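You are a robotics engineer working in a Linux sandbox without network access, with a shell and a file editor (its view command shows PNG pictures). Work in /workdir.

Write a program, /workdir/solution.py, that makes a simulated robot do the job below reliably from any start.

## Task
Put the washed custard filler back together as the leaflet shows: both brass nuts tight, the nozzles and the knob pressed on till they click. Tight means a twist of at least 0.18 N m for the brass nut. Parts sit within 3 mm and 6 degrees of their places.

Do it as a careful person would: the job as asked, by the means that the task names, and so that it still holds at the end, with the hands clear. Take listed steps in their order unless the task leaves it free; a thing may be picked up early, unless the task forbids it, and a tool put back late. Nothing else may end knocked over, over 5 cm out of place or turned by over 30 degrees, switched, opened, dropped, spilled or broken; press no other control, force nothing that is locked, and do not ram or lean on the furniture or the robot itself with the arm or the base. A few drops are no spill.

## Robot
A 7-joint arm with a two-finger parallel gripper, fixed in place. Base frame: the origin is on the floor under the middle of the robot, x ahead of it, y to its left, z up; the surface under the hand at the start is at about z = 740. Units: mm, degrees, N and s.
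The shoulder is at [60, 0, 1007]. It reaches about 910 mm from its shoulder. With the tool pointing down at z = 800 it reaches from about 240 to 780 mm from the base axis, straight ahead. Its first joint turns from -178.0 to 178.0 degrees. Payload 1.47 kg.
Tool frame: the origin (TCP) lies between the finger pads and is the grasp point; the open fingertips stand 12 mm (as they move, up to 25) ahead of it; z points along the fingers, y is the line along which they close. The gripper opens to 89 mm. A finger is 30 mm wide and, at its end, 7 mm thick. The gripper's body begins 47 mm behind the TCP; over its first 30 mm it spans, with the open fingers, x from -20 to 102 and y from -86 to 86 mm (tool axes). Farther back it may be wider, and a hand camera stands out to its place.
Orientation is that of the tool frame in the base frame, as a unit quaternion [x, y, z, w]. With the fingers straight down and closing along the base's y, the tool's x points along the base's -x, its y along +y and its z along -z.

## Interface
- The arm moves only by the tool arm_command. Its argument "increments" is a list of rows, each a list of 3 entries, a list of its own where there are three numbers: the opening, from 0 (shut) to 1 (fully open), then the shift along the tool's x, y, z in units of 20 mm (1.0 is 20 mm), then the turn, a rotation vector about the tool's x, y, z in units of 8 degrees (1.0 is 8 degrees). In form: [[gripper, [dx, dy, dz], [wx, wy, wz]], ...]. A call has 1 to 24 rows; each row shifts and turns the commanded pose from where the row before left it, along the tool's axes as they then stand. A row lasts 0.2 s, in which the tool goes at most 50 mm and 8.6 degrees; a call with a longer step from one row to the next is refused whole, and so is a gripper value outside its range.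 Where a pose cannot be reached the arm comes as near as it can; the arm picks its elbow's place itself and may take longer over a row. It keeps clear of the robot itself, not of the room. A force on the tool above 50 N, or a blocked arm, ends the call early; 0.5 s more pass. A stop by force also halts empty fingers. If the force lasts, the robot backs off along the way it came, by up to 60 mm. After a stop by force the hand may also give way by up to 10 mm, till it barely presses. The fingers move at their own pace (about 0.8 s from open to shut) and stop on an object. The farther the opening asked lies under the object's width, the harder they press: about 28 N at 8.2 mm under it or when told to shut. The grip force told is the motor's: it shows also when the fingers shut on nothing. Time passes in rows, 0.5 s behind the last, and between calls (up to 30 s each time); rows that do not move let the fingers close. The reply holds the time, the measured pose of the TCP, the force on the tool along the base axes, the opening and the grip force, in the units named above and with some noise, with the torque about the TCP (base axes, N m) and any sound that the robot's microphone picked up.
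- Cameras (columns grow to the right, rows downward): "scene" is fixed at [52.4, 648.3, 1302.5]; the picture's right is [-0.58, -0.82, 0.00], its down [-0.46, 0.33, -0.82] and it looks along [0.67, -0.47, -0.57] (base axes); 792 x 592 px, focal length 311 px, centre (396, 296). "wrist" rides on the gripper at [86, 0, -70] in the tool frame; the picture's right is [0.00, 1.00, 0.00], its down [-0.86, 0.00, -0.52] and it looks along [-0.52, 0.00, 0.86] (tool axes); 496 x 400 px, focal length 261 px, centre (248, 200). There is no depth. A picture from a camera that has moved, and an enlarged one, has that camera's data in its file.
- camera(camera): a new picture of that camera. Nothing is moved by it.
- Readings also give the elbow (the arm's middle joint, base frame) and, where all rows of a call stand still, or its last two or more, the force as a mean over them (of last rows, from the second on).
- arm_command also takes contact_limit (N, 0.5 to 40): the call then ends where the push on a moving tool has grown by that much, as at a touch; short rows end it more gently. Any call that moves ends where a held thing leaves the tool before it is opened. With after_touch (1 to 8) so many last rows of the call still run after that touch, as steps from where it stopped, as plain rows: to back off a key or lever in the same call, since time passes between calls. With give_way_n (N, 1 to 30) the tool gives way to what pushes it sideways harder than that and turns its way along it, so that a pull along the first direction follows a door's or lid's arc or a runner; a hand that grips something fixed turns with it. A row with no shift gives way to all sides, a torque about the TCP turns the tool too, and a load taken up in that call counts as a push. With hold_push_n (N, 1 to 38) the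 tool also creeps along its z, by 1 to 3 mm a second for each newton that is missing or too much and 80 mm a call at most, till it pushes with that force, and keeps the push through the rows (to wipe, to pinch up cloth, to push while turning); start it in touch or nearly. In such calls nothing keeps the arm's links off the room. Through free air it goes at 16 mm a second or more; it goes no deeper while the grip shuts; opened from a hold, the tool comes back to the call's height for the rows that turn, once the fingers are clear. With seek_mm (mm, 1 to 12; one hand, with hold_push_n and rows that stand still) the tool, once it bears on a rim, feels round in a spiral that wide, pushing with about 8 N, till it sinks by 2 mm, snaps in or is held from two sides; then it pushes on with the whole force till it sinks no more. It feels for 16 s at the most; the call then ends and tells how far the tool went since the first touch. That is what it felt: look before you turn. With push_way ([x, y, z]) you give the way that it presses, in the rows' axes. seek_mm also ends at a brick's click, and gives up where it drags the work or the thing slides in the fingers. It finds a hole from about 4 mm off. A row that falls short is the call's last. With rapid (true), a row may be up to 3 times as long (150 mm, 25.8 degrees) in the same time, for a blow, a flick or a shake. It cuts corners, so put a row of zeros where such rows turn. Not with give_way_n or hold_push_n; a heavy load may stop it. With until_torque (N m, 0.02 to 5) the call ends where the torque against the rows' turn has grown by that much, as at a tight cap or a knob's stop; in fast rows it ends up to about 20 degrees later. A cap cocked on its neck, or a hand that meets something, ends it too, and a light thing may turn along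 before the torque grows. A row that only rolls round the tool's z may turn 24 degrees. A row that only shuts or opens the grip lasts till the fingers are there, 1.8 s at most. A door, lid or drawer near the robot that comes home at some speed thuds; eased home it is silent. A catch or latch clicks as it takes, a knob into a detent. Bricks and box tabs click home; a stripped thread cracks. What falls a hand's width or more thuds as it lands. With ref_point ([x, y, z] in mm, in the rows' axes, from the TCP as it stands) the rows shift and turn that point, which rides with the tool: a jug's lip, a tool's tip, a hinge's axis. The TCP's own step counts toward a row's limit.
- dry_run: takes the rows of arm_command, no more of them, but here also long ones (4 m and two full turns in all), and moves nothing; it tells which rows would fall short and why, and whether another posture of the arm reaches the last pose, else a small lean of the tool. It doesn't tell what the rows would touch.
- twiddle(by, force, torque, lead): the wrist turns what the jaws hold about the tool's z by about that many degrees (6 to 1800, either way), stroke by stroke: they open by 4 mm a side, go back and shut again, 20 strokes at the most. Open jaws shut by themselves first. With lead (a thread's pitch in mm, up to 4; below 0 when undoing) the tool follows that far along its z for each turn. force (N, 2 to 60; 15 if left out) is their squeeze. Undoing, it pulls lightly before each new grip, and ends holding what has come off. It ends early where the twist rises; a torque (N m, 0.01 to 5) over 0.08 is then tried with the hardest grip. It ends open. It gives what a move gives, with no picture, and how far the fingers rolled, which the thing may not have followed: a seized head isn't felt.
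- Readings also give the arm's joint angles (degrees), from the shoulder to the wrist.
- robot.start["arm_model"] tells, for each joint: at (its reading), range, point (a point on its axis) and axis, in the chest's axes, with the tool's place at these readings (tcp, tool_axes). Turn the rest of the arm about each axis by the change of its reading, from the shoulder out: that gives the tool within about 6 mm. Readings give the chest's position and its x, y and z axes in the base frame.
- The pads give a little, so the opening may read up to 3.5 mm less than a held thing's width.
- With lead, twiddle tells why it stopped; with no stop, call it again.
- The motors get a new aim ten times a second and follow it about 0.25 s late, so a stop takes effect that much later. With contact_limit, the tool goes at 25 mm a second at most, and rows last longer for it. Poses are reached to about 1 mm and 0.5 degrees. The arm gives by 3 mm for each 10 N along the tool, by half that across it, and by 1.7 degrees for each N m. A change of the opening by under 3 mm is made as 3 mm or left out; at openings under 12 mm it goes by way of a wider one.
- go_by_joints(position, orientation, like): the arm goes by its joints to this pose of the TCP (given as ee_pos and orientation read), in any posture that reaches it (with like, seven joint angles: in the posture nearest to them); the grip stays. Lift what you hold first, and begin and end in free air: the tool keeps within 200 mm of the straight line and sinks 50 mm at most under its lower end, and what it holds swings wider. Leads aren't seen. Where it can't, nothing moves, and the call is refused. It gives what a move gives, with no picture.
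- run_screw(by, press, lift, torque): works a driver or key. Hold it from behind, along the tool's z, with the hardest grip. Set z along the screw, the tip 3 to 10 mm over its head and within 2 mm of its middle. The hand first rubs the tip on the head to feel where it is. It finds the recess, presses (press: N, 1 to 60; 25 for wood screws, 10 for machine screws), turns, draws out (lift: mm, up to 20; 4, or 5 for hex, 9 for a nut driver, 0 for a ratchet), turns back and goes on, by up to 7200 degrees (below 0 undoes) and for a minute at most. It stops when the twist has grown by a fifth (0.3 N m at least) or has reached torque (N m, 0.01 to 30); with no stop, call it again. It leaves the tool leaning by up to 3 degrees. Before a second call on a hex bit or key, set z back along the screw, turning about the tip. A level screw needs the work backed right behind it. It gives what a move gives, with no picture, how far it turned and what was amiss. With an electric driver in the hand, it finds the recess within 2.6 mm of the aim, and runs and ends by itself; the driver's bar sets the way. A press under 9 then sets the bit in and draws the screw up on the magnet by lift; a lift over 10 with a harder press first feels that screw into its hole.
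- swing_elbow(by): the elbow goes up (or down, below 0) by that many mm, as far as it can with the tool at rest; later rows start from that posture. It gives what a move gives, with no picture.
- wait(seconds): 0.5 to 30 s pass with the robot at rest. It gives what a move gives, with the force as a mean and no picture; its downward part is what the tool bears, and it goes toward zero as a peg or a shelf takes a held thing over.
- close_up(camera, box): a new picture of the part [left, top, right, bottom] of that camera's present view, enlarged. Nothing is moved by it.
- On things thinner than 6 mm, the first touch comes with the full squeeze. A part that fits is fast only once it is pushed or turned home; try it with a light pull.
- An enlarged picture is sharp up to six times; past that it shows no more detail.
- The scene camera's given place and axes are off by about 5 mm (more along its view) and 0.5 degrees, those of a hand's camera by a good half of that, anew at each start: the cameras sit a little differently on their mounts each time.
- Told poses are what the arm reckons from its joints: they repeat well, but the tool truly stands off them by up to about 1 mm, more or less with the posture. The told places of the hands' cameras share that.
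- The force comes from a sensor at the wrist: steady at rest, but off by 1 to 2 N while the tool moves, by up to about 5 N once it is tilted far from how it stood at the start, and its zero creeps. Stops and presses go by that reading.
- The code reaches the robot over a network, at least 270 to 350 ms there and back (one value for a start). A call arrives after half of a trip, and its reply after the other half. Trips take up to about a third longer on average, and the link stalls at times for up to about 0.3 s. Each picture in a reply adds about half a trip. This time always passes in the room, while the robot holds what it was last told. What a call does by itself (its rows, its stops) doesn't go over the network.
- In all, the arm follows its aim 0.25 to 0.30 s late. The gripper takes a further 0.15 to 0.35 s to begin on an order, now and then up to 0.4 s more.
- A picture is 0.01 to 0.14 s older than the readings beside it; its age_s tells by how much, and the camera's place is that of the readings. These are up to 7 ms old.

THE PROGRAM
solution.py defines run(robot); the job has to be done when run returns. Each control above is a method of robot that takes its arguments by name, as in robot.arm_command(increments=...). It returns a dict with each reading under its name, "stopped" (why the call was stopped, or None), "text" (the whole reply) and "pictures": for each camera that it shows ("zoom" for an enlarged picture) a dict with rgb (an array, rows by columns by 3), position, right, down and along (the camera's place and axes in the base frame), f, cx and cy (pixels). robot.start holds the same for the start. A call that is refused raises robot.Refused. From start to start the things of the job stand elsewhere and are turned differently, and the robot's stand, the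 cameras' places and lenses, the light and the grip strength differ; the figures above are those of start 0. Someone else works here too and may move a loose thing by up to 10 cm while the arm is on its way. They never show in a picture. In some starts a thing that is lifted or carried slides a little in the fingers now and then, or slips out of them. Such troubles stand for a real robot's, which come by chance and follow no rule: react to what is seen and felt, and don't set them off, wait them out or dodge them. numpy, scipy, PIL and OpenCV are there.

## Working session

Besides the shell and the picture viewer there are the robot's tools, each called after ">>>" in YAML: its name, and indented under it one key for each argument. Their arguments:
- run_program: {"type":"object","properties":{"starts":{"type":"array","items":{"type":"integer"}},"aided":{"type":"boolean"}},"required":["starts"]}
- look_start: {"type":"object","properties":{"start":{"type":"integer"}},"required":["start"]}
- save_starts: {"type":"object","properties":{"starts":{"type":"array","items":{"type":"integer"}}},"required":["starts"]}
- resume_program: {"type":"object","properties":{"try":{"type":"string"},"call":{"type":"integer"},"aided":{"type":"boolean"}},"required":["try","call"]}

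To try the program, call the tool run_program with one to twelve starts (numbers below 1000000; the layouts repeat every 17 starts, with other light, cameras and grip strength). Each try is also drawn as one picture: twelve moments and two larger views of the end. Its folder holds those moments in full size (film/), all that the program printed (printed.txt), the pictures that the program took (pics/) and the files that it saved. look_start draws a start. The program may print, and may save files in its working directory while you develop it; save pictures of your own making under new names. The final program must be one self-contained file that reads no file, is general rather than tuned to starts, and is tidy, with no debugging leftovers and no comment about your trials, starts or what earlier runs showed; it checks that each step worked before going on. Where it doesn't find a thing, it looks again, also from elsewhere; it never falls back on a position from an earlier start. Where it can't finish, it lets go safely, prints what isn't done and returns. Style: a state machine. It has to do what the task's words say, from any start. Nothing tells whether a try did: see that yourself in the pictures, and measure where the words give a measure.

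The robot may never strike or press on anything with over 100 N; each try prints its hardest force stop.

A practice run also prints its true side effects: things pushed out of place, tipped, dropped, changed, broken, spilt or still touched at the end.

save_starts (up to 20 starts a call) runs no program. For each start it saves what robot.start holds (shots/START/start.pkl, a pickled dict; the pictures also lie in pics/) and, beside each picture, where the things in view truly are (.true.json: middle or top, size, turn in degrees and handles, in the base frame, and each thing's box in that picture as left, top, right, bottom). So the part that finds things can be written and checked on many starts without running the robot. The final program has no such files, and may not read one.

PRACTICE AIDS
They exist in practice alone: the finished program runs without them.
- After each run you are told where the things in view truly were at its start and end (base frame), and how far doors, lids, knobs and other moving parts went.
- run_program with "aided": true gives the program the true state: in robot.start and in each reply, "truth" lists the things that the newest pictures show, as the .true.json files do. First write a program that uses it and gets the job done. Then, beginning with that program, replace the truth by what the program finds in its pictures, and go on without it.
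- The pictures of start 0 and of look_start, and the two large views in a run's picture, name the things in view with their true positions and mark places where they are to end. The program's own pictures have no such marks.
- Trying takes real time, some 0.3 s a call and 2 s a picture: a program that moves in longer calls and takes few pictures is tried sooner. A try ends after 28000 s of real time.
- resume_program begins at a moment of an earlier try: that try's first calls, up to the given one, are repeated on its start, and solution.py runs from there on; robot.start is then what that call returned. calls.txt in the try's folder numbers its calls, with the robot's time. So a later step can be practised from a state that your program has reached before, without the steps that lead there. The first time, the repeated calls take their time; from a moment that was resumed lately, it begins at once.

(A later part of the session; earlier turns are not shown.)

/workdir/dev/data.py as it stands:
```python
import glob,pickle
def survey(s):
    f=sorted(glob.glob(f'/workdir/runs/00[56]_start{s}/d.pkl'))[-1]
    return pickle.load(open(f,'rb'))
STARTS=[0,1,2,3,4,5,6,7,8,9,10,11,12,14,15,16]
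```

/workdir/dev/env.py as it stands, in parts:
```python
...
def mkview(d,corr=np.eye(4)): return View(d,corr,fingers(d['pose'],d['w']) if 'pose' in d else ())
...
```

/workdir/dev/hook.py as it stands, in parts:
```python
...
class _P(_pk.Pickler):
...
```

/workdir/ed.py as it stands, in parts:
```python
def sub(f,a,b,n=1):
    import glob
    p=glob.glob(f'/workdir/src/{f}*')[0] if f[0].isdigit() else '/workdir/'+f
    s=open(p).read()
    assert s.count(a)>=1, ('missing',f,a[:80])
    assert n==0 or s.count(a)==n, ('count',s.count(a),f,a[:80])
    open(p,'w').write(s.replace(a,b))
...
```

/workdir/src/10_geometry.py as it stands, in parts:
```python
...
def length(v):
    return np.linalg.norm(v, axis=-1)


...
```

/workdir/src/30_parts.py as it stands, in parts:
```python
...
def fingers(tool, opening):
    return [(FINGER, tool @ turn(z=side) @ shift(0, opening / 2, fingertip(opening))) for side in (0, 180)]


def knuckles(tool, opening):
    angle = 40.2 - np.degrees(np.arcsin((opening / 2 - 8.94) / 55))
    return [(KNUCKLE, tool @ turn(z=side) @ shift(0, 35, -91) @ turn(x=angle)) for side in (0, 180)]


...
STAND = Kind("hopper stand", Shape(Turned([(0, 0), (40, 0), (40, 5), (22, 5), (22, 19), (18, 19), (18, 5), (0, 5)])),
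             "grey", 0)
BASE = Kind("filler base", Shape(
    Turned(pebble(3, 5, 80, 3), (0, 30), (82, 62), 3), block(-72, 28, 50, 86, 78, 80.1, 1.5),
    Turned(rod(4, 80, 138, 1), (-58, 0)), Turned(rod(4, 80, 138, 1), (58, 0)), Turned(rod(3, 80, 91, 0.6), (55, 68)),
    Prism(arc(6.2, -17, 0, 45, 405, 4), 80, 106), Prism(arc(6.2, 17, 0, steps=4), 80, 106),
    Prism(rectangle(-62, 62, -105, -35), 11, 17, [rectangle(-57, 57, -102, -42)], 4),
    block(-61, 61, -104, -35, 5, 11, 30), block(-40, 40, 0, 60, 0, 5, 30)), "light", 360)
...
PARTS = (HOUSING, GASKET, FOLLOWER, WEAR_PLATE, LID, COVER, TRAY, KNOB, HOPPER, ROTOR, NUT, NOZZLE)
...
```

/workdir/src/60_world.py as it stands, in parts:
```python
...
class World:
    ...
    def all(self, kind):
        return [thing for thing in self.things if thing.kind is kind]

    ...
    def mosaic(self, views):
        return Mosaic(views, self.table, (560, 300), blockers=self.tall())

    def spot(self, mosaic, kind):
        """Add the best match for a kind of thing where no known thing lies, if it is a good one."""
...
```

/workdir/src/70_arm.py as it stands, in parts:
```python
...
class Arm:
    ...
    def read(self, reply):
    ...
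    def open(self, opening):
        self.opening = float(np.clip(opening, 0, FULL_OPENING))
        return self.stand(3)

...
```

```bash
cd /workdir && cat src/40* src/50*
```

```text
# ---------------------------------------------------------------- pictures and model fitting

class View:
    """One picture with its camera pose and the things that block it, as (shape, pose) pairs."""

    def __init__(self, picture, correction=np.eye(4), screens=()):
        self.told = shift(*picture["position"])
        axes = np.column_stack([picture["right"], picture["down"], picture["along"]])
        self.told[:3, :3] = Rotation.from_matrix(axes).as_matrix()
        self.pose = self.told @ correction
        self.focal = float(picture["f"])
        self.centre = np.array([picture["cx"], picture["cy"]], float) - 0.5
        self.rgb = np.asarray(picture["rgb"], np.float32)
        self.size = np.array(self.rgb.shape[1::-1])
        self.tone = 16 * np.sqrt(cv2.GaussianBlur(self.rgb, (0, 0), 0.8) + 12)
        self.screens = list(screens)
        self.colours = {}

    @property
    def eye(self):
        return self.pose[:3, 3]

    def depth(self, points):
        return (points - self.eye) @ self.pose[:3, 2]

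    def project(self, points):
        local = carry(inverse(self.pose), points)
        return self.centre + self.focal * local[..., :2] / np.maximum(local[..., 2:], 1.0)

    def on_level(self, pixels, height):
        rays = with_z((pixels - self.centre) / self.focal, 1) @ self.pose[:3, :3].T
        return self.eye + rays * (height - self.eye[2]) / np.minimum(rays[:, 2:], -1e-3)

    def contains(self, pixels, border=3):
        return np.all((pixels > border) & (pixels < self.size - 1 - border), axis=-1)

    def sees(self, points, others=()):
        free = self.contains(self.project(points)) & (self.depth(points) > 20)
        for blockers, margin in ((self.screens, 2.0), (others, 0.6)):
            for shape, pose in blockers:
                back = inverse(pose)
                free[free] = ~shape.hides(carry(back, points[free]), carry(back, self.eye), margin)
        return free

    def open_area(self, others=()):
        """1 where the picture is not blocked by the hand or by one of the other things, else 0."""
        area = np.ones(self.rgb.shape[:2], np.float32)
        area[int(max(0, self.centre[1] + 0.68 * self.focal)):] = 0
        for shape, pose in [*self.screens, *others]:
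            for solid in shape.solids:
                points = carry(pose, solid.edges[::3, 0])
                pixels = self.project(points[self.depth(points) > 20])
                if len(pixels):
                    cv2.fillConvexPoly(area, cv2.convexHull(pixels.astype(np.int32)), 0)
        return cv2.erode(area, np.ones((5, 5)), borderValue=0)

    def colour(self, name):
        """How well each pixel shows a colour (0 to 1), judged against the wood of the table."""
        if name not in self.colours:
            red, green, blue = np.moveaxis(np.log(cv2.GaussianBlur(self.rgb, (0, 0), 0.7) + 8), 2, 0)
            tint = np.stack([green, red - green, blue - green], axis=-1)
            woody = (red - blue > 0.5) & (np.abs(red - green - 0.33) < 0.13) & (red > 4.25)
            wood = np.median(tint[woody], axis=0) if woody.mean() > 0.03 else (4.9, 0.27, -0.47)
            light, warm, cool = np.moveaxis(tint - np.float32(wood), 2, 0)
            grey = ramp(cool - warm, 0.25, 0.45) * ramp(cool - warm, 1.2, 1.0)
            other = np.maximum(ramp(np.hypot(1.5 * warm, cool), 0.12, 0.3), ramp(light, -0.5, -0.9))
            pale_brass = ramp(light, 0.1, 0.3) * ramp(warm, -0.08, -0.16) * ramp(cool, 0.35, 0.2)
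            self.colours = {"wood": 1 - other, "other": other, "grey": grey,
                            "light": grey * ramp(light, -0.25, 0.1), "dark": grey * ramp(light, -0.1, -0.35),
                            "red": ramp(warm, 0.35, 0.55) * ramp(cool, -0.25, -0.05),
                            "blue": ramp(cool - warm, 0.95, 1.2),
                            "brass": np.maximum(ramp(cool, -0.12, -0.3), pale_brass)}
        return self.colours[name]


def ramp(values, zero, one):
    return np.clip((values - zero) / (one - zero), 0, 1)


def sample(image, pixels):
    return cv2.remap(image, pixels.astype(np.float32), None, cv2.INTER_LINEAR, borderMode=cv2.BORDER_REPLICATE)


class Trace:
    """The contours of a shape in one view, and the picture's edges that lie across them."""

    def __init__(self, view, shape, pose, others=(), whole=False):
        edges, silhouette = shape.contours(carry(inverse(pose), view.eye))
        seen = np.ones(len(edges), bool) if whole else view.sees(carry(pose, edges[:, 0]), others)
        self.view, self.edges, self.silhouette = view, edges[seen], silhouette[seen]
        self.share = seen.mean() if len(seen) else 0.0

    def place(self, pose):
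        self.points = carry(pose, self.edges[:, 0])
        self.pixels = self.view.project(self.points)
        self.along = unit(self.view.project(carry(pose, self.edges[:, 0] + 0.1 * self.edges[:, 1])) - self.pixels)
        self.across = self.along[:, ::-1] * (1, -1)
        self.scale = self.view.focal / self.view.depth(self.points)

    def scan(self, pose, reach):
        """Find the edges within `reach` mm on either side of each contour point."""
        self.place(pose)
        half = int(np.clip(reach * np.median(self.scale), 3, 45)) + 2
        steps = np.arange(-half, half + 1.0)
        line = self.pixels[:, None] + steps[:, None] * self.across[:, None]
        left, middle, right = (sample(self.view.tone, line + k * self.along[:, None]) for k in (-1.5, 0, 1.5))
        mean = (left + middle + right) / 3
        slope = length(mean[:, 2:] - mean[:, :-2]) / 2
        slant = length(right - left)[:, 2:-2] / 3
        a, b, c = slope[:, :-2], slope[:, 1:-1], slope[:, 2:]
        peak = (b >= a) & (b > c)
        self.offsets = steps[2:-2] + np.where(peak, (a - c) / np.minimum(2 * (a - 2 * b + c), -1e-6), 0)
        self.strength = peak * b ** 2 / (b ** 2 + 4.0 ** 2 + 4 * slant ** 2)
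        self.merit = self.strength * (b / (b + 20))

    def match(self, pose, tolerance):
        """The offset (pixels) from each contour point to its best edge, and the weight of that match."""
        moved = np.sum((self.view.project(carry(pose, self.edges[:, 0])) - self.pixels) * self.across, axis=1)
        gaps = self.offsets - moved[:, None]
        closeness = np.exp(-0.5 * (gaps / np.maximum(tolerance * self.scale, 0.8)[:, None]) ** 2)
        best = np.arange(len(gaps)), np.argmax(self.merit * closeness, axis=1)
        return gaps[best], self.strength[best] * closeness[best]

    def jacobian(self, pivot):
        """Pixels across the contour for each mm of shift and each degree of turn about the pivot."""
        slope = np.sum(self.across * (self.pixels - self.view.centre), axis=1) / self.view.focal
        push = with_z(self.across, -slope) @ self.view.pose[:3, :3].T * self.scale[:, None]
        return np.hstack([push, np.radians(np.cross(self.points - pivot, push))])


class Fit:
    """A shape's pose drawn onto the edges in some views.

    `spread` is how far the guess may be off: three shifts and three turns along the axes of `frame`.
    `score` is the share of the visible contours that found an edge."""

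    def __init__(self, views, shape, guess, spread, reach=5.0, others=(), frame=np.eye(4)):
        self.pose, self.score, self.traces = guess, 0.0, []
        axes = np.kron(np.eye(2), frame[:3, :3])
        prior = axes @ np.diag(np.asarray(spread, float) ** -2) @ axes.T
        for tolerance in [t for t in (8, 5, 3, 2, 1.2, 0.7, 0.4, 0.25) if t <= 0.6 * reach]:
            if not self.traces or tolerance in (3, 0.7):
                traces = [Trace(view, shape, self.pose, others) for view in views]
                self.traces = [t for t in traces if len(t.edges) >= 12]
                if not self.traces:
                    return
            for trace in self.traces:
                trace.scan(self.pose, 2.5 * tolerance)
            for _ in range(5):
                self.improve(shape, guess, prior, tolerance)
        self.score = float(np.mean(np.concatenate([t.match(self.pose, 0.4)[1] for t in self.traces])))

    def improve(self, shape, guess, prior, tolerance):
        pivot = carry(self.pose, shape.middle)
        strayed = np.append(pivot - carry(guess, shape.middle), rotvec(self.pose @ inverse(guess)))
        matrix, vector = prior.copy(), -prior @ strayed
        for trace in self.traces:
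            gaps, weights = trace.match(self.pose, tolerance)
            rows = trace.jacobian(pivot)
            weights = weights / (2 * np.maximum(tolerance * trace.scale, 0.8)) ** 2
            matrix += rows.T @ (rows * weights[:, None])
            vector += rows.T @ (gaps * weights)
        step = np.linalg.solve(matrix, vector)
        self.pose = shift(*step[:3]) @ about(pivot, turn(*step[3:])) @ self.pose


def calibrate(views, shape, pose):
    """The hand camera's true place on its mount, from views of one upright thing at several rolls."""
    correction = np.eye(4)
    prior = np.diag(np.array([50, 50, 0.01, 0.01, 0.01, 20, 4, 4, 4, 0.4, 0.4, 0.4]) ** -2.0)
    matches = []
    for view in views:
        fit = Fit([view], shape, pose, (5, 5, 5, 0.5, 0.5, 3), reach=9)
        for trace in fit.traces:
            trace.scan(fit.pose, 1.0)
            gaps, weights = trace.match(fit.pose, 0.3)
            matches.append((trace, trace.pixels + gaps[:, None] * trace.across, weights))
    for _ in range(4):
        matrix = prior.copy()
        vector = -prior @ np.concatenate([np.zeros(6), correction[:3, 3], rotvec(correction)])
        for trace, found, weights in matches:
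            trace.place(pose)
            camera = -trace.jacobian(trace.view.eye) @ np.kron(np.eye(2), trace.view.pose[:3, :3])
            rows = np.hstack([trace.jacobian(pose[:3, 3]), camera])
            matrix += rows.T @ (rows * weights[:, None]) / 25
            vector += rows.T @ (np.sum((found - trace.pixels) * trace.across, axis=1) * weights) / 25
        step = np.linalg.solve(matrix, vector)
        pose = shift(*step[:3]) @ about(pose[:3, 3], turn(*step[3:6])) @ pose
        correction = correction @ shift(*step[6:9]) @ turn(*step[9:])
        for view in views:
            view.pose = view.told @ correction
    return correction, pose

# ---------------------------------------------------------------- finding things

def grain(tone, noise, blur=0.1):
    """The direction of the edges in an image as doubled angles, of length near 1 where they stand out."""
    dx, dy = (cv2.Sobel(tone, cv2.CV_32F, *order) / 8 for order in ((1, 0), (0, 1)))
    xx, xy, yy = (cv2.GaussianBlur(np.einsum("ijk,ijk->ij", a, b), (0, 0), blur)
                  for a, b in ((dx, dx), (dx, dy), (dy, dy)))
    return np.stack([xx - yy, 2 * xy]) / (xx + yy + noise ** 2)


def lattice(reach, step):
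    """Level offsets within a circle."""
    axis = np.arange(-(reach // step), reach // step + 1) * step
    offsets = np.stack(np.meshgrid(axis, axis, [0.0]), axis=-1).reshape(-1, 3)
    return offsets[length(offsets) <= reach]


def rummage(view, kind, poses, offsets, others=()):
    """Try each pose at each offset in one view. Gives (score, pose) for each pose's best offset, best first."""
    field = np.dstack([*grain(view.tone, 4.0, 1.0), view.colour(kind.colour)]) * view.open_area(others)[..., None]
    found = []
    for pose in poses:
        trace = Trace(view, kind.shape, pose, whole=True)
        trace.edges = trace.edges[::max(1, len(trace.edges) // 70)]
        trace.place(pose)
        inner = carry(pose, trace.edges[::3, 0] - 1.2 * (trace.edges[::3, 2] + trace.edges[::3, 3]))
        u, v = trace.across.T
        edges = sample(field, view.project(trace.points + offsets[:, None]))
        score = np.mean(edges[..., 0] * (u * u - v * v) + edges[..., 1] * 2 * u * v, axis=1)
        score += (kind.colour != "other") * 0.5 * sample(field, view.project(inner + offsets[:, None]))[..., 2].mean(axis=1)
        found.append((float(score.max()), shift(*offsets[score.argmax()]) @ pose))
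    return sorted(found, key=lambda hit: -hit[0])


class Template:
    """What a resting thing shows from above at the level that has most of its outline."""

    def __init__(self, kind, rest, cell):
        edges, _ = kind.shape.contours(carry(inverse(rest), 3000 * UP))
        points = carry(rest, edges[:, 0])
        heights = np.unique(np.round(points[:, 2]))
        crowd = [np.sum(np.abs(points[:, 2] - h) < 3) * (1 + h / 100) for h in heights]
        self.level = heights[np.argmax(crowd)]
        near = np.abs(points[:, 2] - self.level) < 8
        self.points, self.cell = points[near, :2], cell
        tangents = edges[near, 1] @ rest[:3, :3].T
        self.normals = np.arctan2(tangents[:, 1], tangents[:, 0]) + np.pi / 2
        self.half = int(length(self.points).max() / cell) + 5
        axis = np.arange(-self.half, self.half + 1) * cell
        grid = np.stack(np.meshgrid(axis, axis, self.level + np.array([-18, -4, -0.5])), axis=-1)
        inside = (kind.shape.distance(carry(inverse(rest), grid)).min(axis=2) < 0).astype(np.float32)
        around = cv2.dilate(inside, cv2.getStructuringElement(cv2.MORPH_ELLIPSE, (7, 7))) - inside
        self.area = inside / inside.sum() - around / around.sum()

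    def kernels(self, yaw):
        spin = cv2.getRotationMatrix2D((self.half, self.half), -yaw, 1)
        columns, rows = np.round(self.points @ spin[:, :2].T / self.cell).astype(int).T + self.half
        kernels = np.zeros((3, *self.area.shape), np.float32)
        for kernel, wave in zip(kernels, (np.cos, np.sin)):
            np.add.at(kernel, (rows, columns), wave(2 * (self.normals + np.radians(yaw))) / len(rows))
        kernels[2] = cv2.warpAffine(self.area, spin, self.area.shape)
        return kernels


class Mosaic:
    """Views merged into bird's-eye maps of edge direction and colour, in which outlines are searched."""

    def __init__(self, views, frame, half_sizes, cell=2.0, blockers=()):
        self.views, self.frame, self.cell, self.half_sizes = views, frame, cell, np.array(half_sizes)
        x, y = np.meshgrid(*(np.arange(-half, half + 1, cell) for half in half_sizes))
        self.grid = carry(frame, np.stack([x, y, 0 * x], axis=-1))
        self.areas = [view.open_area(blockers) for view in views]
        self.tones = [cv2.GaussianBlur(v.tone, (0, 0), 0.3 * cell * v.focal / (v.eye[2] - TABLE)) for v in views]

    def maps(self, height, colour):
        points = self.grid * (1, 1, 0) + height * UP
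        total, weights = np.zeros((3, *points.shape[:2]), np.float32), 1e-6
        for view, area, tone in zip(self.views, self.areas, self.tones):
            pixels = view.project(points).astype(np.float32)
            weight = (sample(area, pixels) > 0.99) * ((view.eye[2] - height) / length(points - view.eye)) ** 6
            total += weight * np.stack([*grain(sample(tone, pixels), 7.0), sample(view.colour(colour), pixels)])
            weights = weights + weight
        return (total / weights).astype(np.float32)

    def vacant(self, bodies):
        """1 outside the footprints of the bodies."""
        mask = np.ones(self.grid.shape[:2], np.uint8)
        for shape, pose in bodies:
            cells = (carry(inverse(self.frame) @ pose, shape.skin)[:, :2] + self.half_sizes) / self.cell
            cv2.fillConvexPoly(mask, cv2.convexHull(cells.astype(np.int32)), 0)
        return cv2.erode(mask, np.ones((5, 5)))

    def search(self, kind, floor=TABLE, taken=(), yaws=None, keep=4):
        """The likeliest poses of a kind of thing lying at a height, as (score, pose) with the best first."""
        found = []
        for rest in kind.rests:
            template = Template(kind, rest, self.cell)
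            maps = self.maps(floor + template.level, kind.colour)
            best, best_yaw = np.full(maps.shape[1:], -1, np.float32), np.zeros(maps.shape[1:])
            for yaw in yaws or kind.yaws(rest, min(10, np.degrees(2.0 / template.half))):
                score = sum(cv2.filter2D(m, -1, k, borderType=cv2.BORDER_CONSTANT)
                            for m, k in zip(maps, template.kernels(yaw))) / 2
                best_yaw[score > best] = yaw
                best = np.maximum(best, score)
            best *= self.vacant(taken)
            peaks = np.argwhere(best == ndimage.maximum_filter(best, 15))
            for row, column in peaks[np.argsort(-best[tuple(peaks.T)])[:keep]]:
                yaw = heading(self.frame[:3, 0]) + best_yaw[row, column]
                found.append((float(best[row, column]), shift(*self.grid[row, column, :2], floor) @ turn(z=yaw) @ rest))
        return sorted(found, key=lambda hit: -hit[0])
```

```bash
cd /workdir && cat src/60* src/70* src/80*
```

```text
# ---------------------------------------------------------------- what is known of the room

LYING = (8, 8, 0.25, 0.2, 0.2, 8)
LEANING = (8, 8, 6, 8, 8, 8)
PLATES = (WEAR_PLATE, GASKET, COVER)


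class Thing:
    def __init__(self, kind, pose, score=0.0):
        self.kind, self.pose, self.score = kind, pose, score
        self.mounted = False

    @property
    def body(self):
        return self.kind.shape, self.pose

    @property
    def middle(self):
        return carry(self.pose, self.kind.shape.middle)


def gap(body, others, enough=30.0):
    """The least distance between a body and some others, if it is less than `enough`."""
    shape, pose = body
    for other, other_pose in others:
        into_other = inverse(other_pose) @ pose
        for a, b, relative in ((shape, other, into_other), (other, shape, inverse(into_other))):
            middle = carry(relative, a.middle)
            if length(middle - np.clip(middle, b.low, b.high)) > a.radius + max(enough, 0):
                break
            points = carry(relative, a.skin)
            points = points[length(points - np.clip(points, b.low, b.high)) <= max(enough, 0)]
            if len(points):
                enough = min(enough, b.distance(points).min())
    return enough


def nearest_views(views, point, count=2):
    return sorted(views, key=lambda v: length(v.eye - point) + 500 * (not v.sees(point[None])[0]))[:count]


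def face_spigots(views, pose):
    """The housing's pose or its half turn: whichever has the spigots where something stands out."""
    def contrast(pose):
        points = carry(pose, [[(x + dx, y, 14) for x in (-30, 30) for y in (-34, -37, -40)] for dx in (-12, 0, 12)])
        tones = [sample(view.tone, view.project(points))[:, view.sees(points[1])] for view in views]
        return sum(np.minimum(length(t[1] - t[0]), length(t[1] - t[2])).sum() for t in tones)
    return max(pose, pose @ turn(z=180), key=contrast)


def best_fit(*fits):
    """The first of the fits, unless a later one is clearly better."""
    best = fits[0]
    for fit in fits[1:]:
        best = fit if fit.score > best.score + 0.05 * (best is fits[0]) else best
    return best


class World:
    def __init__(self, views):
        pose = Mosaic(views, np.eye(4), (1100, 1100), 8).search(TABLE_TOP)[0][1]
        pose = pose if pose[:3, 1] @ pose[:3, 3] > 0 else pose @ turn(z=180)
        self.table = Fit(views, TABLE_TOP.shape, pose, (8, 8, 0.1, 0.01, 0.01, 1), reach=14).pose
        hits = Mosaic(views, self.table, (500, 275)).search(LEAFLET, yaws=range(-6, 7))
        self.leaflet = LEAFLET_BOARD, hits[0][1]
        self.things, self.floor = [], TABLE

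    def all(self, kind):
        return [thing for thing in self.things if thing.kind is kind]

    def bodies(self, *but):
        return [thing.body for thing in self.things if thing not in but]

    def obstacles(self, *but):
        return [self.leaflet, (WALL, self.table), *self.bodies(*but)]

    def tall(self):
        return [self.leaflet] + [t.body for t in self.things if t.kind in (BASE, HOPPER)]

    def move(self, thing, pose):
        """Set a thing's pose; what is mounted on the base goes along with it."""
        for rider in self.things:
            if rider.mounted and thing.kind is BASE:
                rider.pose = pose @ inverse(thing.pose) @ rider.pose
        thing.pose = pose

    def mosaic(self, views):
        return Mosaic(views, self.table, (560, 300), blockers=self.tall())

    def spot(self, mosaic, kind):
        """Add the best match for a kind of thing where no known thing lies, if it is a good one."""
        taken = self.obstacles()
        hits = mosaic.search(kind, self.floor + 12 * (kind in PLATES), taken)
        found = []
        for score, pose in hits:
            if score > hits[0][0] - 0.12 and gap((kind.shape, pose), taken) > -8:
                views = nearest_views(mosaic.views, carry(pose, kind.shape.middle))
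                fit = Fit(views, kind.shape, pose, LEANING if kind in PLATES else LYING, 6, self.tall())
                pose = face_spigots(views, fit.pose) if kind is HOUSING else fit.pose
                found.append(Thing(kind, pose, score + fit.score))
        found = sorted((thing for thing in found if thing.score > 0.85), key=lambda thing: -thing.score)
        self.things += found[:1]
        return bool(found)


# ---------------------------------------------------------------- the arm

def stretch(tool):
    """How far the wrist is from the shoulder at a tool pose."""
    axis = tool[:3, 2]
    flange = tool[:3, 3] - 247 * axis - SHOULDER
    return length(flange - 76 * unit(flange - axis * (flange @ axis)))


def within_reach(tool):
    """The pose drawn in toward the robot as far as the arm's length asks."""
    inward = unit((SHOULDER - tool[:3, 3]) * (1, 1, 0))
    for _ in range(4):
        tool = shift(*inward * max(0, stretch(tool) - LONGEST_STRETCH)) @ tool
    return tool


def rows_needed(a, b, stride=44.0):
    step = inverse(a) @ b
    return max(length(step[:3, 3]) / stride, length(rotvec(step)) / 7.4)


def subdivide(pose_at, stride=44.0):
    """Poses along a curve over 0..1, close enough together for the arm's rows."""
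    count = max(1, int(np.ceil(rows_needed(pose_at(0), pose_at(1), stride))))
    while True:
        poses = [pose_at(i / count) for i in range(count + 1)]
        if all(rows_needed(a, b, stride) <= 1.001 for a, b in zip(poses, poses[1:])):
            return poses[1:]
        count += 1


def straight(a, b, stride=44.0):
    return subdivide(lambda share: blend(a, b, share), stride)


class Arm:
    """The robot. `pose` is the tool's measured pose and `aim` the commanded one, from which the rows count."""

    def __init__(self, robot):
        self.robot, self.correction, self.opening = robot, np.eye(4), FULL_OPENING
        self.clicks = 0
        self.read(robot.start)
        self.lens = View(robot.start["pictures"]["wrist"])
        self.mounts = [inverse(self.pose) @ self.lens.told]
        self.lens.pose = self.mounts[0]

    def read(self, reply):
        self.pose = self.aim = shift(*reply["ee_pos"])
        self.pose[:3, :3] = Rotation.from_quat(reply["orientation"]).as_matrix()
        self.width, self.stopped, self.text = reply["gripper_width"], reply["stopped"], reply["text"]
        self.force = np.array(reply.get("mean force", reply["contact_force"]), float)
        self.clicks += any(sound in self.text.partition("heard:")[2].split("\n")[0] for sound in ("snap", "click"))
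        self.roll = -reply["joint angles"][6]
        return not self.stopped

    def follow(self, poses, **options):
        """Go through the poses, one to a row. False if something stopped the arm."""
        for first in range(0, len(poses), 24):
            ends = poses[first:first + 24]
            steps = [inverse(a) @ b for a, b in zip([self.aim, *ends], ends)]
            rows = [[self.opening / FULL_OPENING, np.round(s[:3, 3] / 20, 5).tolist(), np.round(rotvec(s) / 8, 5).tolist()]
                    for s in steps]
            if not self.read(self.robot.arm_command(increments=rows, **options)):
                return False
            if "hold_push_n" not in options and rows_needed(ends[-1], self.pose, 10) < 0.3:
                self.aim = blend(ends[-1], self.pose, 0.2)
        return True

    def line(self, goal, stride=25.0, **options):
        return self.follow(straight(self.aim, goal, stride), **options)

    def stand(self, rows=2, **options):
        return self.follow([self.aim] * rows, **options)

    def open(self, opening):
        self.opening = float(np.clip(opening, 0, FULL_OPENING))
        return self.stand(3)

    def look(self, points=None, margin=15.0):
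        """A picture from the hand, enlarged to show the points with a margin (mm) round them."""
        picture = None
        if points is not None:
            local = carry(inverse(self.pose), points)
            pixels = self.lens.project(local).clip(0, self.lens.size)
            border = margin * self.lens.focal / max(self.lens.depth(local).mean(), 50)
            share = max(np.max((np.ptp(pixels, axis=0) + 2 * border) / self.lens.size), 1 / 5)
            if share < 0.9:
                half = share * self.lens.size / 2
                middle = np.clip((pixels.min(axis=0) + pixels.max(axis=0)) / 2, half + 1, self.lens.size - half - 1)
                box = np.append(middle - half, middle + half).tolist()
                picture = self.robot.close_up(camera="wrist", box=box)["pictures"]["zoom"]
        picture = picture or self.robot.camera(camera="wrist")["pictures"]["wrist"]
        view = View(picture, self.correction)
        self.mounts.append(inverse(self.pose) @ view.told)
        self.lens.pose = blend(self.lens.pose, self.mounts[-1], 1 / (len(self.mounts) - 1))
        self.pose = view.told @ inverse(self.lens.pose)
        view.screens = fingers(self.pose, self.width)
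        return view


# ---------------------------------------------------------------- planning

def clearance(tool, opening, obstacles, enough=30.0, load=None):
    """The room (mm) round the hand and what it holds. The hand's body is given 6 mm more than the fingers."""
    palm_low = carry(tool, PALM.skin)[:, 2].min() - TABLE
    room = gap((PALM, tool), obstacles, min(enough + 6, palm_low)) - 6
    for shape, pose in fingers(tool, opening) + ([(load[0], tool @ load[1])] if load else []):
        room = gap((shape, pose), obstacles, room)
        if carry(pose, shape.skin)[:, 2].min() < TABLE + 0.5:
            room = min(room, 0.0)
    return room


def awkwardness(tool):
    """What a tool pose costs the arm: by its stretch, its roll and its lean."""
    _, radius, _, lean_x, lean_y, roll = to_polar(tool)
    if stretch(tool) > LONGEST_STRETCH or radius < 200 or np.hypot(lean_x, lean_y) > 65:
        return np.inf
    return (max(0, stretch(tool) - 605) / 10 + (roll / 130) ** 2 + max(0, abs(roll) - 150) / 20
            + abs(lean_x) / 60 + max(0, lean_y) / 40)


def tightness(tools, opening, obstacles):
    """What the nearness of other things costs on a way in."""
    room = 10.0
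    for tool in tools:
        room = clearance(tool, opening, obstacles, room)
        if room < 0.8:
            return np.inf
    return 6 / room - 0.6


def raised(tool, height):
    return within_reach(shift(z=height) @ tool)


def plan_transfer(world, thing, goals, holds):
    """The cheapest grip that takes a thing from where it lies to one of the goals, as (cost, grip, goal)."""
    obstacles = world.obstacles(thing)
    best = np.inf, None, None
    picks = [(grip.cost + awkwardness(thing.pose @ grip.tool), grip) for grip in holds]
    for cost, grip in sorted(picks, key=lambda pick: pick[0]):
        if cost >= best[0]:
            break
        cost += tightness([raised(thing.pose @ grip.tool, h) for h in (0, 35, 80)], grip.opening, obstacles)
        if cost >= best[0]:
            continue
        puts = [(cost + awkwardness(goal @ grip.tool), goal) for goal in goals]
        for total, goal in sorted(puts, key=lambda put: put[0]):
            if total >= best[0]:
                break
            tools = [raised(goal @ grip.tool, h) for h in (2, 35)]
            if tightness(tools, grip.opening, obstacles) < np.inf:
                best = total, grip, goal
    return best


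def plan_route(arm, goal, obstacles, load=None):
    """Poses that take the hand round the robot's axis to a goal, as low as leaves room."""
    start, end = to_polar(arm.aim), to_polar(goal)
    start[5] = arm.roll + wrap(start[5] - arm.roll)
    opening = max(arm.width, arm.opening)
    wanted = min(clearance(tool, opening, obstacles, 28, load) for tool in (arm.pose, goal)) - 3
    best = -np.inf, None
    for rise, radius in ((0, 900), (40, 900), (80, 900), (40, 480), (130, 900), (130, 480), (200, 450), (280, 400)):
        vias = [np.array([p[0], min(p[1], radius), max(start[2], end[2]) + rise, *p[3:]]) for p in (start, end)]
        poses = []
        for a, b in zip([start, *vias], [*vias, end]):
            if np.abs(a - b).max() > 0.1:
                poses += subdivide(lambda f: within_reach(from_polar(a + f * (b - a))))
        room = wanted
        for tool in poses:
            room = clearance(tool, opening, obstacles, room, load)
        if room >= wanted:
            return poses
        best = max(best, (room, poses), key=lambda route: route[0])
    return best[1]
```

```bash
cd /workdir && cat src/90* && cat dev/env.py lg.py show.py ed.py
```

```text
# ---------------------------------------------------------------- the state machine

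class Job:
    """Each state is a method that returns the next state."""

    def __init__(self, robot):
        self.robot, self.arm = robot, Arm(robot)
        self.world, self.views = None, []
        self.steps = list(STEPS)
        self.thing = self.grip = self.hold = self.seat = None

    @property
    def step(self):
        return self.steps[0]

    @property
    def host(self):
        return self.world.all(self.step.host)[0]

    def travel(self, goal):
        held = self.hold is not None
        obstacles = self.world.obstacles(*[self.thing] * held) if self.world else []
        load = (self.thing.kind.shape, self.hold) if held else None
        return self.arm.follow(plan_route(self.arm, goal, obstacles, load) + [goal])

    def skin(self, thing):
        return carry(thing.pose, thing.kind.shape.skin)

    def tool_for(self, distance):
        """The tool's pose that has the held part this far out from its seat."""
        return self.host.pose @ self.seat @ shift(z=distance) @ inverse(self.hold)

    def distance_out(self):
        return (inverse(self.host.pose @ self.seat) @ self.arm.pose @ self.hold)[2, 3]

    def sweep(self):
        scene = View(self.robot.start["pictures"]["scene"])
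        middle = heading(scene.on_level(scene.centre, TABLE)[0] - SHOULDER) - 10
        for offset in (60, 40, 20, 0, -20, -40, -60):
            self.travel(from_polar([middle + offset, 520, 1100, 0, -28, 0]))
            self.views.append(self.arm.look())
        for offset in (-50, -25, 0, 25, 50):
            self.travel(from_polar([middle + offset + 5, 370, 1070, 0, -24, 0]))
            self.views.append(self.arm.look())
        self.world = World(self.views)
        self.world.spot(self.world.mosaic(self.views), BASE)
        return self.calibrate

    def calibrate(self):
        base = self.world.things[0]
        bearing, radius = to_polar(shift(*base.middle) @ turn(x=180))[:2]
        views = []
        for roll in (135, 45, -45, -135):
            self.travel(from_polar([bearing, radius, TABLE + 200, 0, 0, roll]))
            views.append(self.arm.look(self.skin(base)))
        self.arm.correction, base.pose = calibrate(views, BASE.shape, base.pose)
        for view in self.views:
            view.pose = view.told @ self.arm.correction
        self.world = World(self.views)
        self.world.things, self.world.floor = [base], base.pose[2, 3]
        return self.take_stock

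    def take_stock(self):
        for kinds in (PARTS[:9], (STAND, *PARTS[9:])):
            mosaic = self.world.mosaic(self.views)
            for kind in kinds:
                for _ in range(kind.count):
                    self.world.spot(mosaic, kind)
        return self.choose

    def choose(self):
        if not self.steps:
            return None
        loose = [thing for thing in self.world.all(self.step.kind) if not thing.mounted]
        self.thing = min(loose, key=lambda thing: self.plan(thing)[0])
        return self.approach

    def plan(self, thing):
        goals = [self.host.pose @ self.step.seat @ spin for spin in thing.kind.spins]
        return plan_transfer(self.world, thing, goals, thing.kind.grips)

    def approach(self):
        thing, arm = self.thing, self.arm
        _, self.grip, goal = self.plan(thing)
        self.seat = inverse(self.host.pose) @ goal
        arm.opening = min(self.grip.opening, FULL_OPENING)
        self.travel(raised(thing.pose @ self.grip.tool, 80))
        view, shape, others = arm.look(self.skin(thing)), thing.kind.shape, self.world.bodies(thing)
        thing.pose = best_fit(Fit([view], shape, thing.pose, LEANING if thing.kind in PLATES else LYING, 5, others),
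                              Fit([view], shape, thing.pose, LEANING, 9, others)).pose
        return self.pick

    def pick(self):
        thing, arm = self.thing, self.arm
        tool = thing.pose @ self.grip.tool
        arm.line(raised(tool, 25))
        arm.line(tool, 5, contact_limit=6)
        arm.open(0)
        self.hold = inverse(self.grip.tool)
        self.hold[[0, 2], 3] -= (inverse(tool) @ arm.pose)[[0, 2], 3]
        arm.line(raised(arm.aim, 35), 12)
        self.see_hold()
        return self.carry

    def see_hold(self):
        thing, arm = self.thing, self.arm
        view = arm.look(carry(arm.pose @ self.hold, thing.kind.shape.skin), 10)
        guess, shape, others = arm.pose @ self.hold, thing.kind.shape, self.world.bodies(thing)
        fit = best_fit(Fit([view], shape, guess, (1, 0.5, 0.3, 0.5, 0.7, 1), 2.5, others, arm.pose),
                       Fit([view], shape, guess, (3, 0.7, 3, 1, 5, 3), 6, others, arm.pose))
        thing.pose, self.hold = fit.pose, inverse(arm.pose) @ fit.pose

    def carry(self):
        self.travel(self.tool_for(self.step.lead_in + 14))
        return self.align

    def align(self):
        arm = self.arm
        self.see_hold()
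        for host in dict.fromkeys((self.world.all(BASE)[0], self.host)):
            view = arm.look(self.skin(host), 8)
            fit = Fit([view], host.kind.shape, host.pose, (0.7, 0.7, 0.3, 0.1, 0.1, 0.3), 3, self.world.bodies(host))
            self.world.move(host, fit.pose)
        arm.line(self.tool_for(self.step.lead_in + 4), 8)
        return self.insert

    def insert(self):
        arm = self.arm
        for _ in range(8):
            before = self.distance_out()
            free = arm.line(self.tool_for(-1.5), 2.5, contact_limit=6)
            if free or self.distance_out() < self.step.firm + 1.8 or self.distance_out() > before - 0.7:
                break
        return {KNOB: self.press, NOZZLE: self.press, NUT: self.screw}.get(self.step.kind, self.release)

    def press(self):
        arm = self.arm
        arm.clicks = 0
        if self.thing.kind is KNOB:
            arm.open(self.grip.opening)
            top = self.host.pose @ self.seat @ shift(z=18)
            tool = arm.aim.copy()
            tool[:3, 3] = top[:3, 3] + fingertip(0) * UP
            arm.line(raised(tool, 10))
            arm.open(0)
            arm.line(raised(tool, -3), 2.5, contact_limit=4)
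            arm.stand(12, hold_push_n=34)
            arm.stand(6, hold_push_n=1)
            arm.line(raised(tool, 10))
        else:
            way = (-self.hold[:3, 2]).tolist()
            if self.distance_out() > 4:
                arm.stand(6, hold_push_n=10, push_way=way, seek_mm=3)
                self.see_hold()
            arm.stand(12, hold_push_n=15, push_way=way)
            self.see_hold()
            arm.stand(6, hold_push_n=1, push_way=way)
            if not arm.clicks:
                arm.open(26)
                self.hold = shift(z=fingertip(8) - fingertip(17.6)) @ self.hold @ shift(z=-25)
                arm.line(self.tool_for(2), 8)
                arm.open(0)
                self.see_hold()
                for force in (20, 26, 34):
                    arm.stand(12, hold_push_n=force, push_way=way)
                    self.see_hold()
                    if arm.clicks:
                        break
                arm.stand(6, hold_push_n=1, push_way=way)
        return self.release

    def screw(self):
        for _ in range(3):
            self.arm.read(self.robot.twiddle(by=1800, force=20, torque=0.3, lead=2))
            self.arm.look(self.skin(self.thing), 20)
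        return self.release

    def release(self):
        arm, thing = self.arm, self.thing
        thing.pose, self.hold, thing.mounted = self.host.pose @ self.seat, None, True
        arm.open(self.grip.opening)
        arm.line(raised(arm.pose, 60))
        return self.verify

    def verify(self):
        thing = self.thing
        view = self.arm.look(self.skin(thing))
        fit = Fit([view], thing.kind.shape, thing.pose, (2, 2, 2, 2, 2, 4), 5, self.world.bodies(thing))
        self.steps.pop(0)
        return self.choose


def run(robot):
    state = Job(robot).sweep
    while state:
        state = state()
import glob,pickle,json,sys,time
sys.path.insert(0,'/workdir')
for f in sorted(glob.glob('/workdir/src/*.py')): exec(compile(open(f).read(),f,'exec'))
DEV={}
exec(compile(open('/workdir/dev/hook.py').read(),'hook','exec'))
from PIL import Image
from tile import tile
np.set_printoptions(precision=2,suppress=True,linewidth=200)
exec(open('/workdir/dev/data.py').read())
def mkview(d,corr=np.eye(4)): return View(d,corr,fingers(d['pose'],d['w']) if 'pose' in d else ())
def draw(view,shape,pose,sc=2,others=(),gamma=0.7,im=None):
    if im is None: im=cv2.resize((255*(view.rgb/255)**gamma).astype('u1'),None,fx=sc,fy=sc,interpolation=cv2.INTER_CUBIC)
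    else: im=np.array(im)
    t=Trace(view,shape,pose,others)
    if len(t.edges):
        t.scan(pose,1); g,w=t.match(pose,0.4)
        for p,k in zip(t.pixels,w): cv2.circle(im,tuple(np.round(((p+.5)*sc-.5)*16).astype(int).tolist()),14,(0,255,0) if k>0.4 else (255,0,255),-1,cv2.LINE_AA,4)
    return Image.fromarray(im)
def rundir(r): return sorted(glob.glob(f'/workdir/runs/{r}*'))[0]
def job_at(r,c): return load_job(sorted(glob.glob(f'{rundir(r)}/s/{c}*.pkl'))[0])
# lg.py run steps(comma/-range) [states regex] : print log sections
import sys,glob,re
d=sorted(glob.glob(f'/workdir/runs/{sys.argv[1]}*'))[0]
steps=set()
for x in sys.argv[2].split(','):
    a=list(map(int,x.split('-'))); steps|=set(range(a[0],a[-1]+1))
pat=sys.argv[3] if len(sys.argv)>3 else '.'
heads='-h' in sys.argv
on=False
for l in open(d+'/log.txt'):
    m=re.match(r'== (\w+) step (\d+)',l)
    if m: on=int(m[2]) in steps and re.match(pat,m[1])
    if on and (m or not heads):
        l=l.rstrip().replace('arm_command','A').replace("the force on the tool changed by as much as was asked; the commanded pose now lies on the row's line, as far along as the tool got",'touch').replace('hold-vs-nominal','H').replace("'contact_limit'",'cl').replace('stopped in row','row')
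        l=re.sub(r' (real|cpu) \d+| t[\d.]+| J7 \S+| ::$','',l); l=re.sub(r'\[ +','[',l); l=re.sub(r' +',' ',l).replace(', ',' ')
        print(l[:420])
# show.py run n1 n2 ... : views with fit overlays -> /tmp/a.png
import sys,glob,pickle,cv2,numpy as np
from PIL import Image
from tile import tile
a=sys.argv[1:]; raw='-raw' in a; a=[x for x in a if x!='-raw']; sc=1.0; cols=3
if '-s' in a: i=a.index('-s'); sc=float(a[i+1]); del a[i:i+2]; cols=max(1,int(1600/(496*sc)))
d=sorted(glob.glob(f'/workdir/runs/{a[0]}*'))[0]; F=pickle.load(open(d+'/fits.pkl','rb'))
have=sorted(int(f.split('/')[-1][:-4]) for f in glob.glob(d+'/v/*.pkl')); ns=[]
for x in a[1:]:
    if '-' in x: lo,hi=map(int,x.split('-')); ns+=[n for n in have if lo<=n<=hi]
    else: ns.append(int(x))
ims=[]
for n in ns:
    p=pickle.load(open(f'{d}/v/{n}.pkl','rb')); im=cv2.resize((255*(p['rgb']/255)**0.75).astype('u1'),None,fx=sc,fy=sc,interpolation=cv2.INTER_CUBIC if sc>1 else cv2.INTER_AREA)
    best={}
    for f in F:
        if f['n']==n and f['score']>=best.get(f['name'],f)['score']: best[f['name']]=f
    for f in ([] if raw else best.values()):
        for q,w in zip(f['px'],f['w']): cv2.circle(im,tuple(np.round(((q+.5)*sc-.5)*16).astype(int).tolist()),8,(0,255,0) if w>0.4 else (255,0,255),-1,cv2.LINE_AA,4)
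    im=np.ascontiguousarray(im[::-1,::-1]) if False else im
    cv2.putText(im,f"{n} "+' '.join(f"{k[:5]} {f['score']:.2f}" for k,f in best.items()),(4,14),0,0.45,(255,255,0),1,cv2.LINE_AA)
    ims.append(Image.fromarray(im))
tile(ims,'/tmp/a.png',cols)
def sub(f,a,b,n=1):
    import glob
    p=glob.glob(f'/workdir/src/{f}*')[0] if f[0].isdigit() else '/workdir/'+f
    s=open(p).read()
    assert s.count(a)>=1, ('missing',f,a[:80])
    assert n==0 or s.count(a)==n, ('count',s.count(a),f,a[:80])
    open(p,'w').write(s.replace(a,b))
def between(f,a,b,new):
    import glob
    p=glob.glob(f'/workdir/src/{f}*')[0] if f[0].isdigit() else '/workdir/'+f
    s=open(p).read(); i=s.index(a); j=s.index(b,i+1) if b else len(s)
    open(p,'w').write(s[:i]+new+s[j:])
```

View /workdir/start0/pics/000_scene.png

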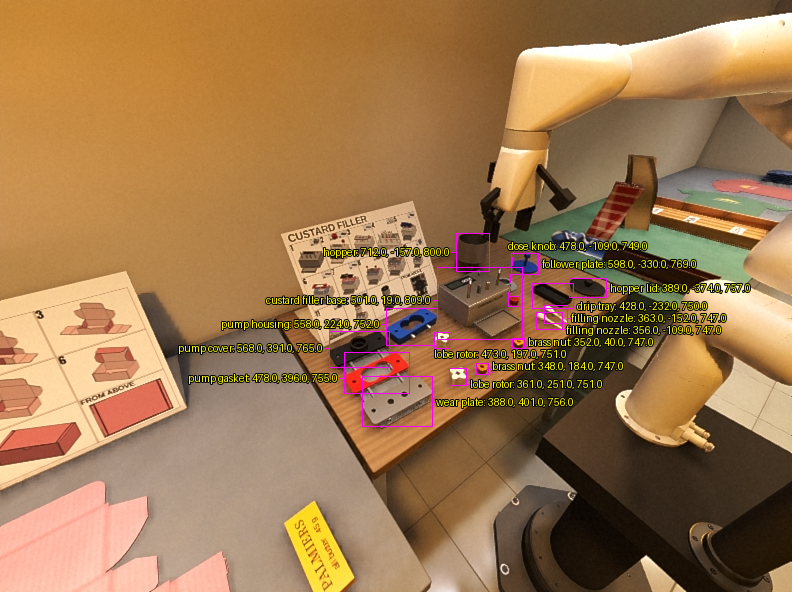

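```bash
cd /workdir && cat dev/data.py tile.py; ls runs; ls runs/010*; nproc; free -g
```

```text
import glob,pickle
def survey(s):
    f=sorted(glob.glob(f'/workdir/runs/00[56]_start{s}/d.pkl'))[-1]
    return pickle.load(open(f,'rb'))
STARTS=[0,1,2,3,4,5,6,7,8,9,10,11,12,14,15,16]
import sys
from PIL import Image
def tile(files,out,cols=3,rot=False,scale=1):
    ims=[Image.open(f).convert('RGB') if isinstance(f,str) else f for f in files]
    if rot: ims=[i.rotate(180) for i in ims]
    if scale!=1: ims=[i.resize((int(i.width*scale),int(i.height*scale)),Image.LANCZOS) for i in ims]
    w=max(i.width for i in ims);h=max(i.height for i in ims)
    cols=min(cols,len(ims))
    W=Image.new('RGB',(w*cols,h*((len(ims)+cols-1)//cols)))
    for k,i in enumerate(ims): W.paste(i,(w*(k%cols),h*(k//cols)))
    W.save(out)
if __name__=='__main__':
    a=sys.argv[1:]
    rot='-r' in a
    a=[x for x in a if x!='-r']
    sc=1
    if '-s' in a:
        i=a.index('-s'); sc=float(a[i+1]); del a[i:i+2]
    tile(a[2:],a[0],int(a[1]),rot,sc)
002_start0
003_start0
004_start0
005_start0
005_start4
005_start8
005_start9
006_start1
006_start10
006_start11
006_start12
006_start14
006_start15
006_start16
006_start2
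006_start3
006_start5
006_start6
006_start7
007_start0
008_start0
009_start0
010_start0
011_start1
011_start11
011_start15
011_start6
calls.txt
film
film.png
fits.pkl
log.txt
pics
printed.txt
s
solution.py
v
2
               total        used        free      shared  buff/cache   available
Mem:               3           0           3           0           0           3
Swap:              0           0           0
```

```bash
cd /workdir && cat > /tmp/e.py <<'E'
from ed import *
sub('80',"    for shape, pose in fingers(tool, opening) + ([(load[0], tool @ load[1])] if load else []):",
 "    for shape, pose in fingers(tool, opening) + knuckles(tool, opening) + ([(load[0], tool @ load[1])] if load else []):")
E
PYTHONPATH=. python3 /tmp/e.py; cat dev/t_survey.py; python3 - <<'E'
exec(open('/workdir/dev/env.py').read())
d=survey(8); print(d.keys()); 
for k,v in d.items(): print(k,type(v), len(v) if hasattr(v,'__len__') else '')
print(d['truth'][:3] if 'truth' in d else '')
E
```

```text
exec(open('/workdir/dev/env.py').read())
R={}
for s in map(int,sys.argv[1:]):
    t0=time.time();T,D=survey(s); V=[mkview(d) for d in D if d['tag']=='survey']
    W=World(); W.find_table(V); print(s,(inverse(W.table)@W.leaflet[1])[:2,3],end=' ')
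    for k in (BASE,HOUSING,GASKET,FOLLOWER,WEAR_PLATE,LID,COVER,TRAY,KNOB,HOPPER,STAND,ROTOR,ROTOR,NUT,NUT,NOZZLE,NOZZLE,RACK):
        if k in (BASE,HOUSING,STAND): M=Mosaic(V,W.table,(560,300),blockers=W.tall())
        hits=W.spot(M,k)
        tr=[np.array(t['centre']) for t in T if t['name'].endswith(k.name)]
        if not tr and hits: tr=[hits[0].middle]
        ok=[min(length((h.middle-c)[:2]) for c in tr)<14 for h in hits]
        good=[h.score for h,o in zip(hits,ok) if o]+[0]; bad=[h.score for h,o in zip(hits,ok) if not o]+[0]
        if hits: W.things.append(hits[0])
        R.setdefault(k.name+str(sum(t.kind is k for t in W.things)),[]).append(f'{good[0]*100:3.0f}/{bad[0]*100:<3.0f}')
    print((inverse(W.table)@W.things[-1].pose)[:2,3],round(time.time()-t0))
for k,v in R.items(): print(k.ljust(15),*v)Traceback (most recent call last):
  File "<stdin>", line 2, in <module>
AttributeError: 'tuple' object has no attribute 'keys'
```

```bash
cd /workdir && cat > dev/t_survey.py <<'E'
exec(open('/workdir/dev/env.py').read())
import os
os.makedirs('/workdir/dev/w',exist_ok=True)
for s in map(int,sys.argv[1:]):
    t0=time.time();T,D=survey(s); V=[mkview(d) for d in D if d['tag']=='survey']
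    W=World(V); W.spot(W.mosaic(V),BASE)
    for kinds in (PARTS[:9], (STAND, *PARTS[9:])):
        M=W.mosaic(V)
        for k in kinds:
            for _ in range(k.count): W.spot(M,k)
    out=[]
    for k in (BASE,)+PARTS:
        tr=[np.array(t['centre']) for t in T if t['name'].endswith(k.name)]
        got=W.all(k)
        if len(got)<k.count: out.append(f'MISSING {k.name}')
        for g in got:
            if tr:
                e=min(length((g.middle-c)[:2]) for c in tr)
                if e>12: out.append(f'BAD {k.name} {e:.0f}')
    print(s,len(V),out,'stand' if W.all(STAND) else '',round(time.time()-t0),flush=True)
    _P(open(f'/workdir/dev/w/{s}.pkl','wb')).dump(dict(table=W.table,leaflet=W.leaflet[1],things=[(t.kind,t.pose,t.score) for t in W.things]))
E
(python3 dev/t_survey.py 0 1 2 3 4 5 6 7 > /tmp/s1.txt 2>&1 &) ; python3 dev/t_survey.py 8 9 10 11 12 14 15 16 > /tmp/s2.txt 2>&1; sleep 5; cat /tmp/s1.txt /tmp/s2.txt; python3 - <<'E'
exec(open('/workdir/dev/env.py').read())
for s in (8,9,16):
    T,D=survey(s)
    for t in T:
        if 'hopper' in t['name'] or 'rack' in t['name']: print(s,t)
print([t['name'] for t in T])
E
```

```text
0 5 ['MISSING brass nut'] stand 26
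1 7 [] stand 27
2 7 [] stand 26
3 7 [] stand 26
4 5 []  26
5 7 []  26
6 7 ['MISSING hopper', 'MISSING lobe rotor', 'MISSING brass nut', 'MISSING filling nozzle'] stand 26
7 7 [] stand 27
8 5 ['MISSING hopper'] stand 26
9 5 ['MISSING hopper'] stand 27
10 7 [] stand 26
11 7 ['MISSING filling nozzle'] stand 26
12 7 []  26
14 7 []  26
15 7 [] stand 26
16 7 ['MISSING hopper'] stand 27
8 {'name': 'hopper', 'centre': [745.0, 339.0, 791.0], 'size': [104.0, 104.0, 120.0], 'yaw': 114.0, 'tilt': 90, 'foot_top_z': [719.0, 863.0]}
8 {'name': 'hopper lid', 'centre': [584.0, 22.0, 757.0], 'size': [108.0, 108.0, 34.0], 'yaw': 133.0, 'tilt': 0, 'foot_top_z': [740.0, 774.0]}
9 {'name': 'hopper', 'centre': [666.0, 105.0, 792.0], 'size': [104.0, 104.0, 120.0], 'yaw': 10.0, 'tilt': 90, 'foot_top_z': [719.0, 865.0]}
9 {'name': 'hopper lid', 'centre': [647.0, -24.0, 757.0], 'size': [108.0, 108.0, 34.0], 'yaw': -140.0, 'tilt': 0, 'foot_top_z': [740.0, 774.0]}
16 {'name': 'hopper', 'centre': [556.0, 411.0, 791.0], 'size': [104.0, 104.0, 120.0], 'yaw': -22.0, 'tilt': 90, 'foot_top_z': [730.0, 852.0]}
16 {'name': 'hopper lid', 'centre': [536.0, 15.0, 757.0], 'size': [108.0, 108.0, 34.0], 'yaw': 135.0, 'tilt': 0, 'foot_top_z': [740.0, 774.0]}
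['custard filler base', 'wear plate', 'pump gasket', 'pump cover', 'pump housing', 'lobe rotor', 'lobe rotor', 'hopper', 'follower plate', 'hopper lid', 'drip tray', 'brass nut', 'filling nozzle', 'brass nut', 'filling nozzle', 'dose knob']
```

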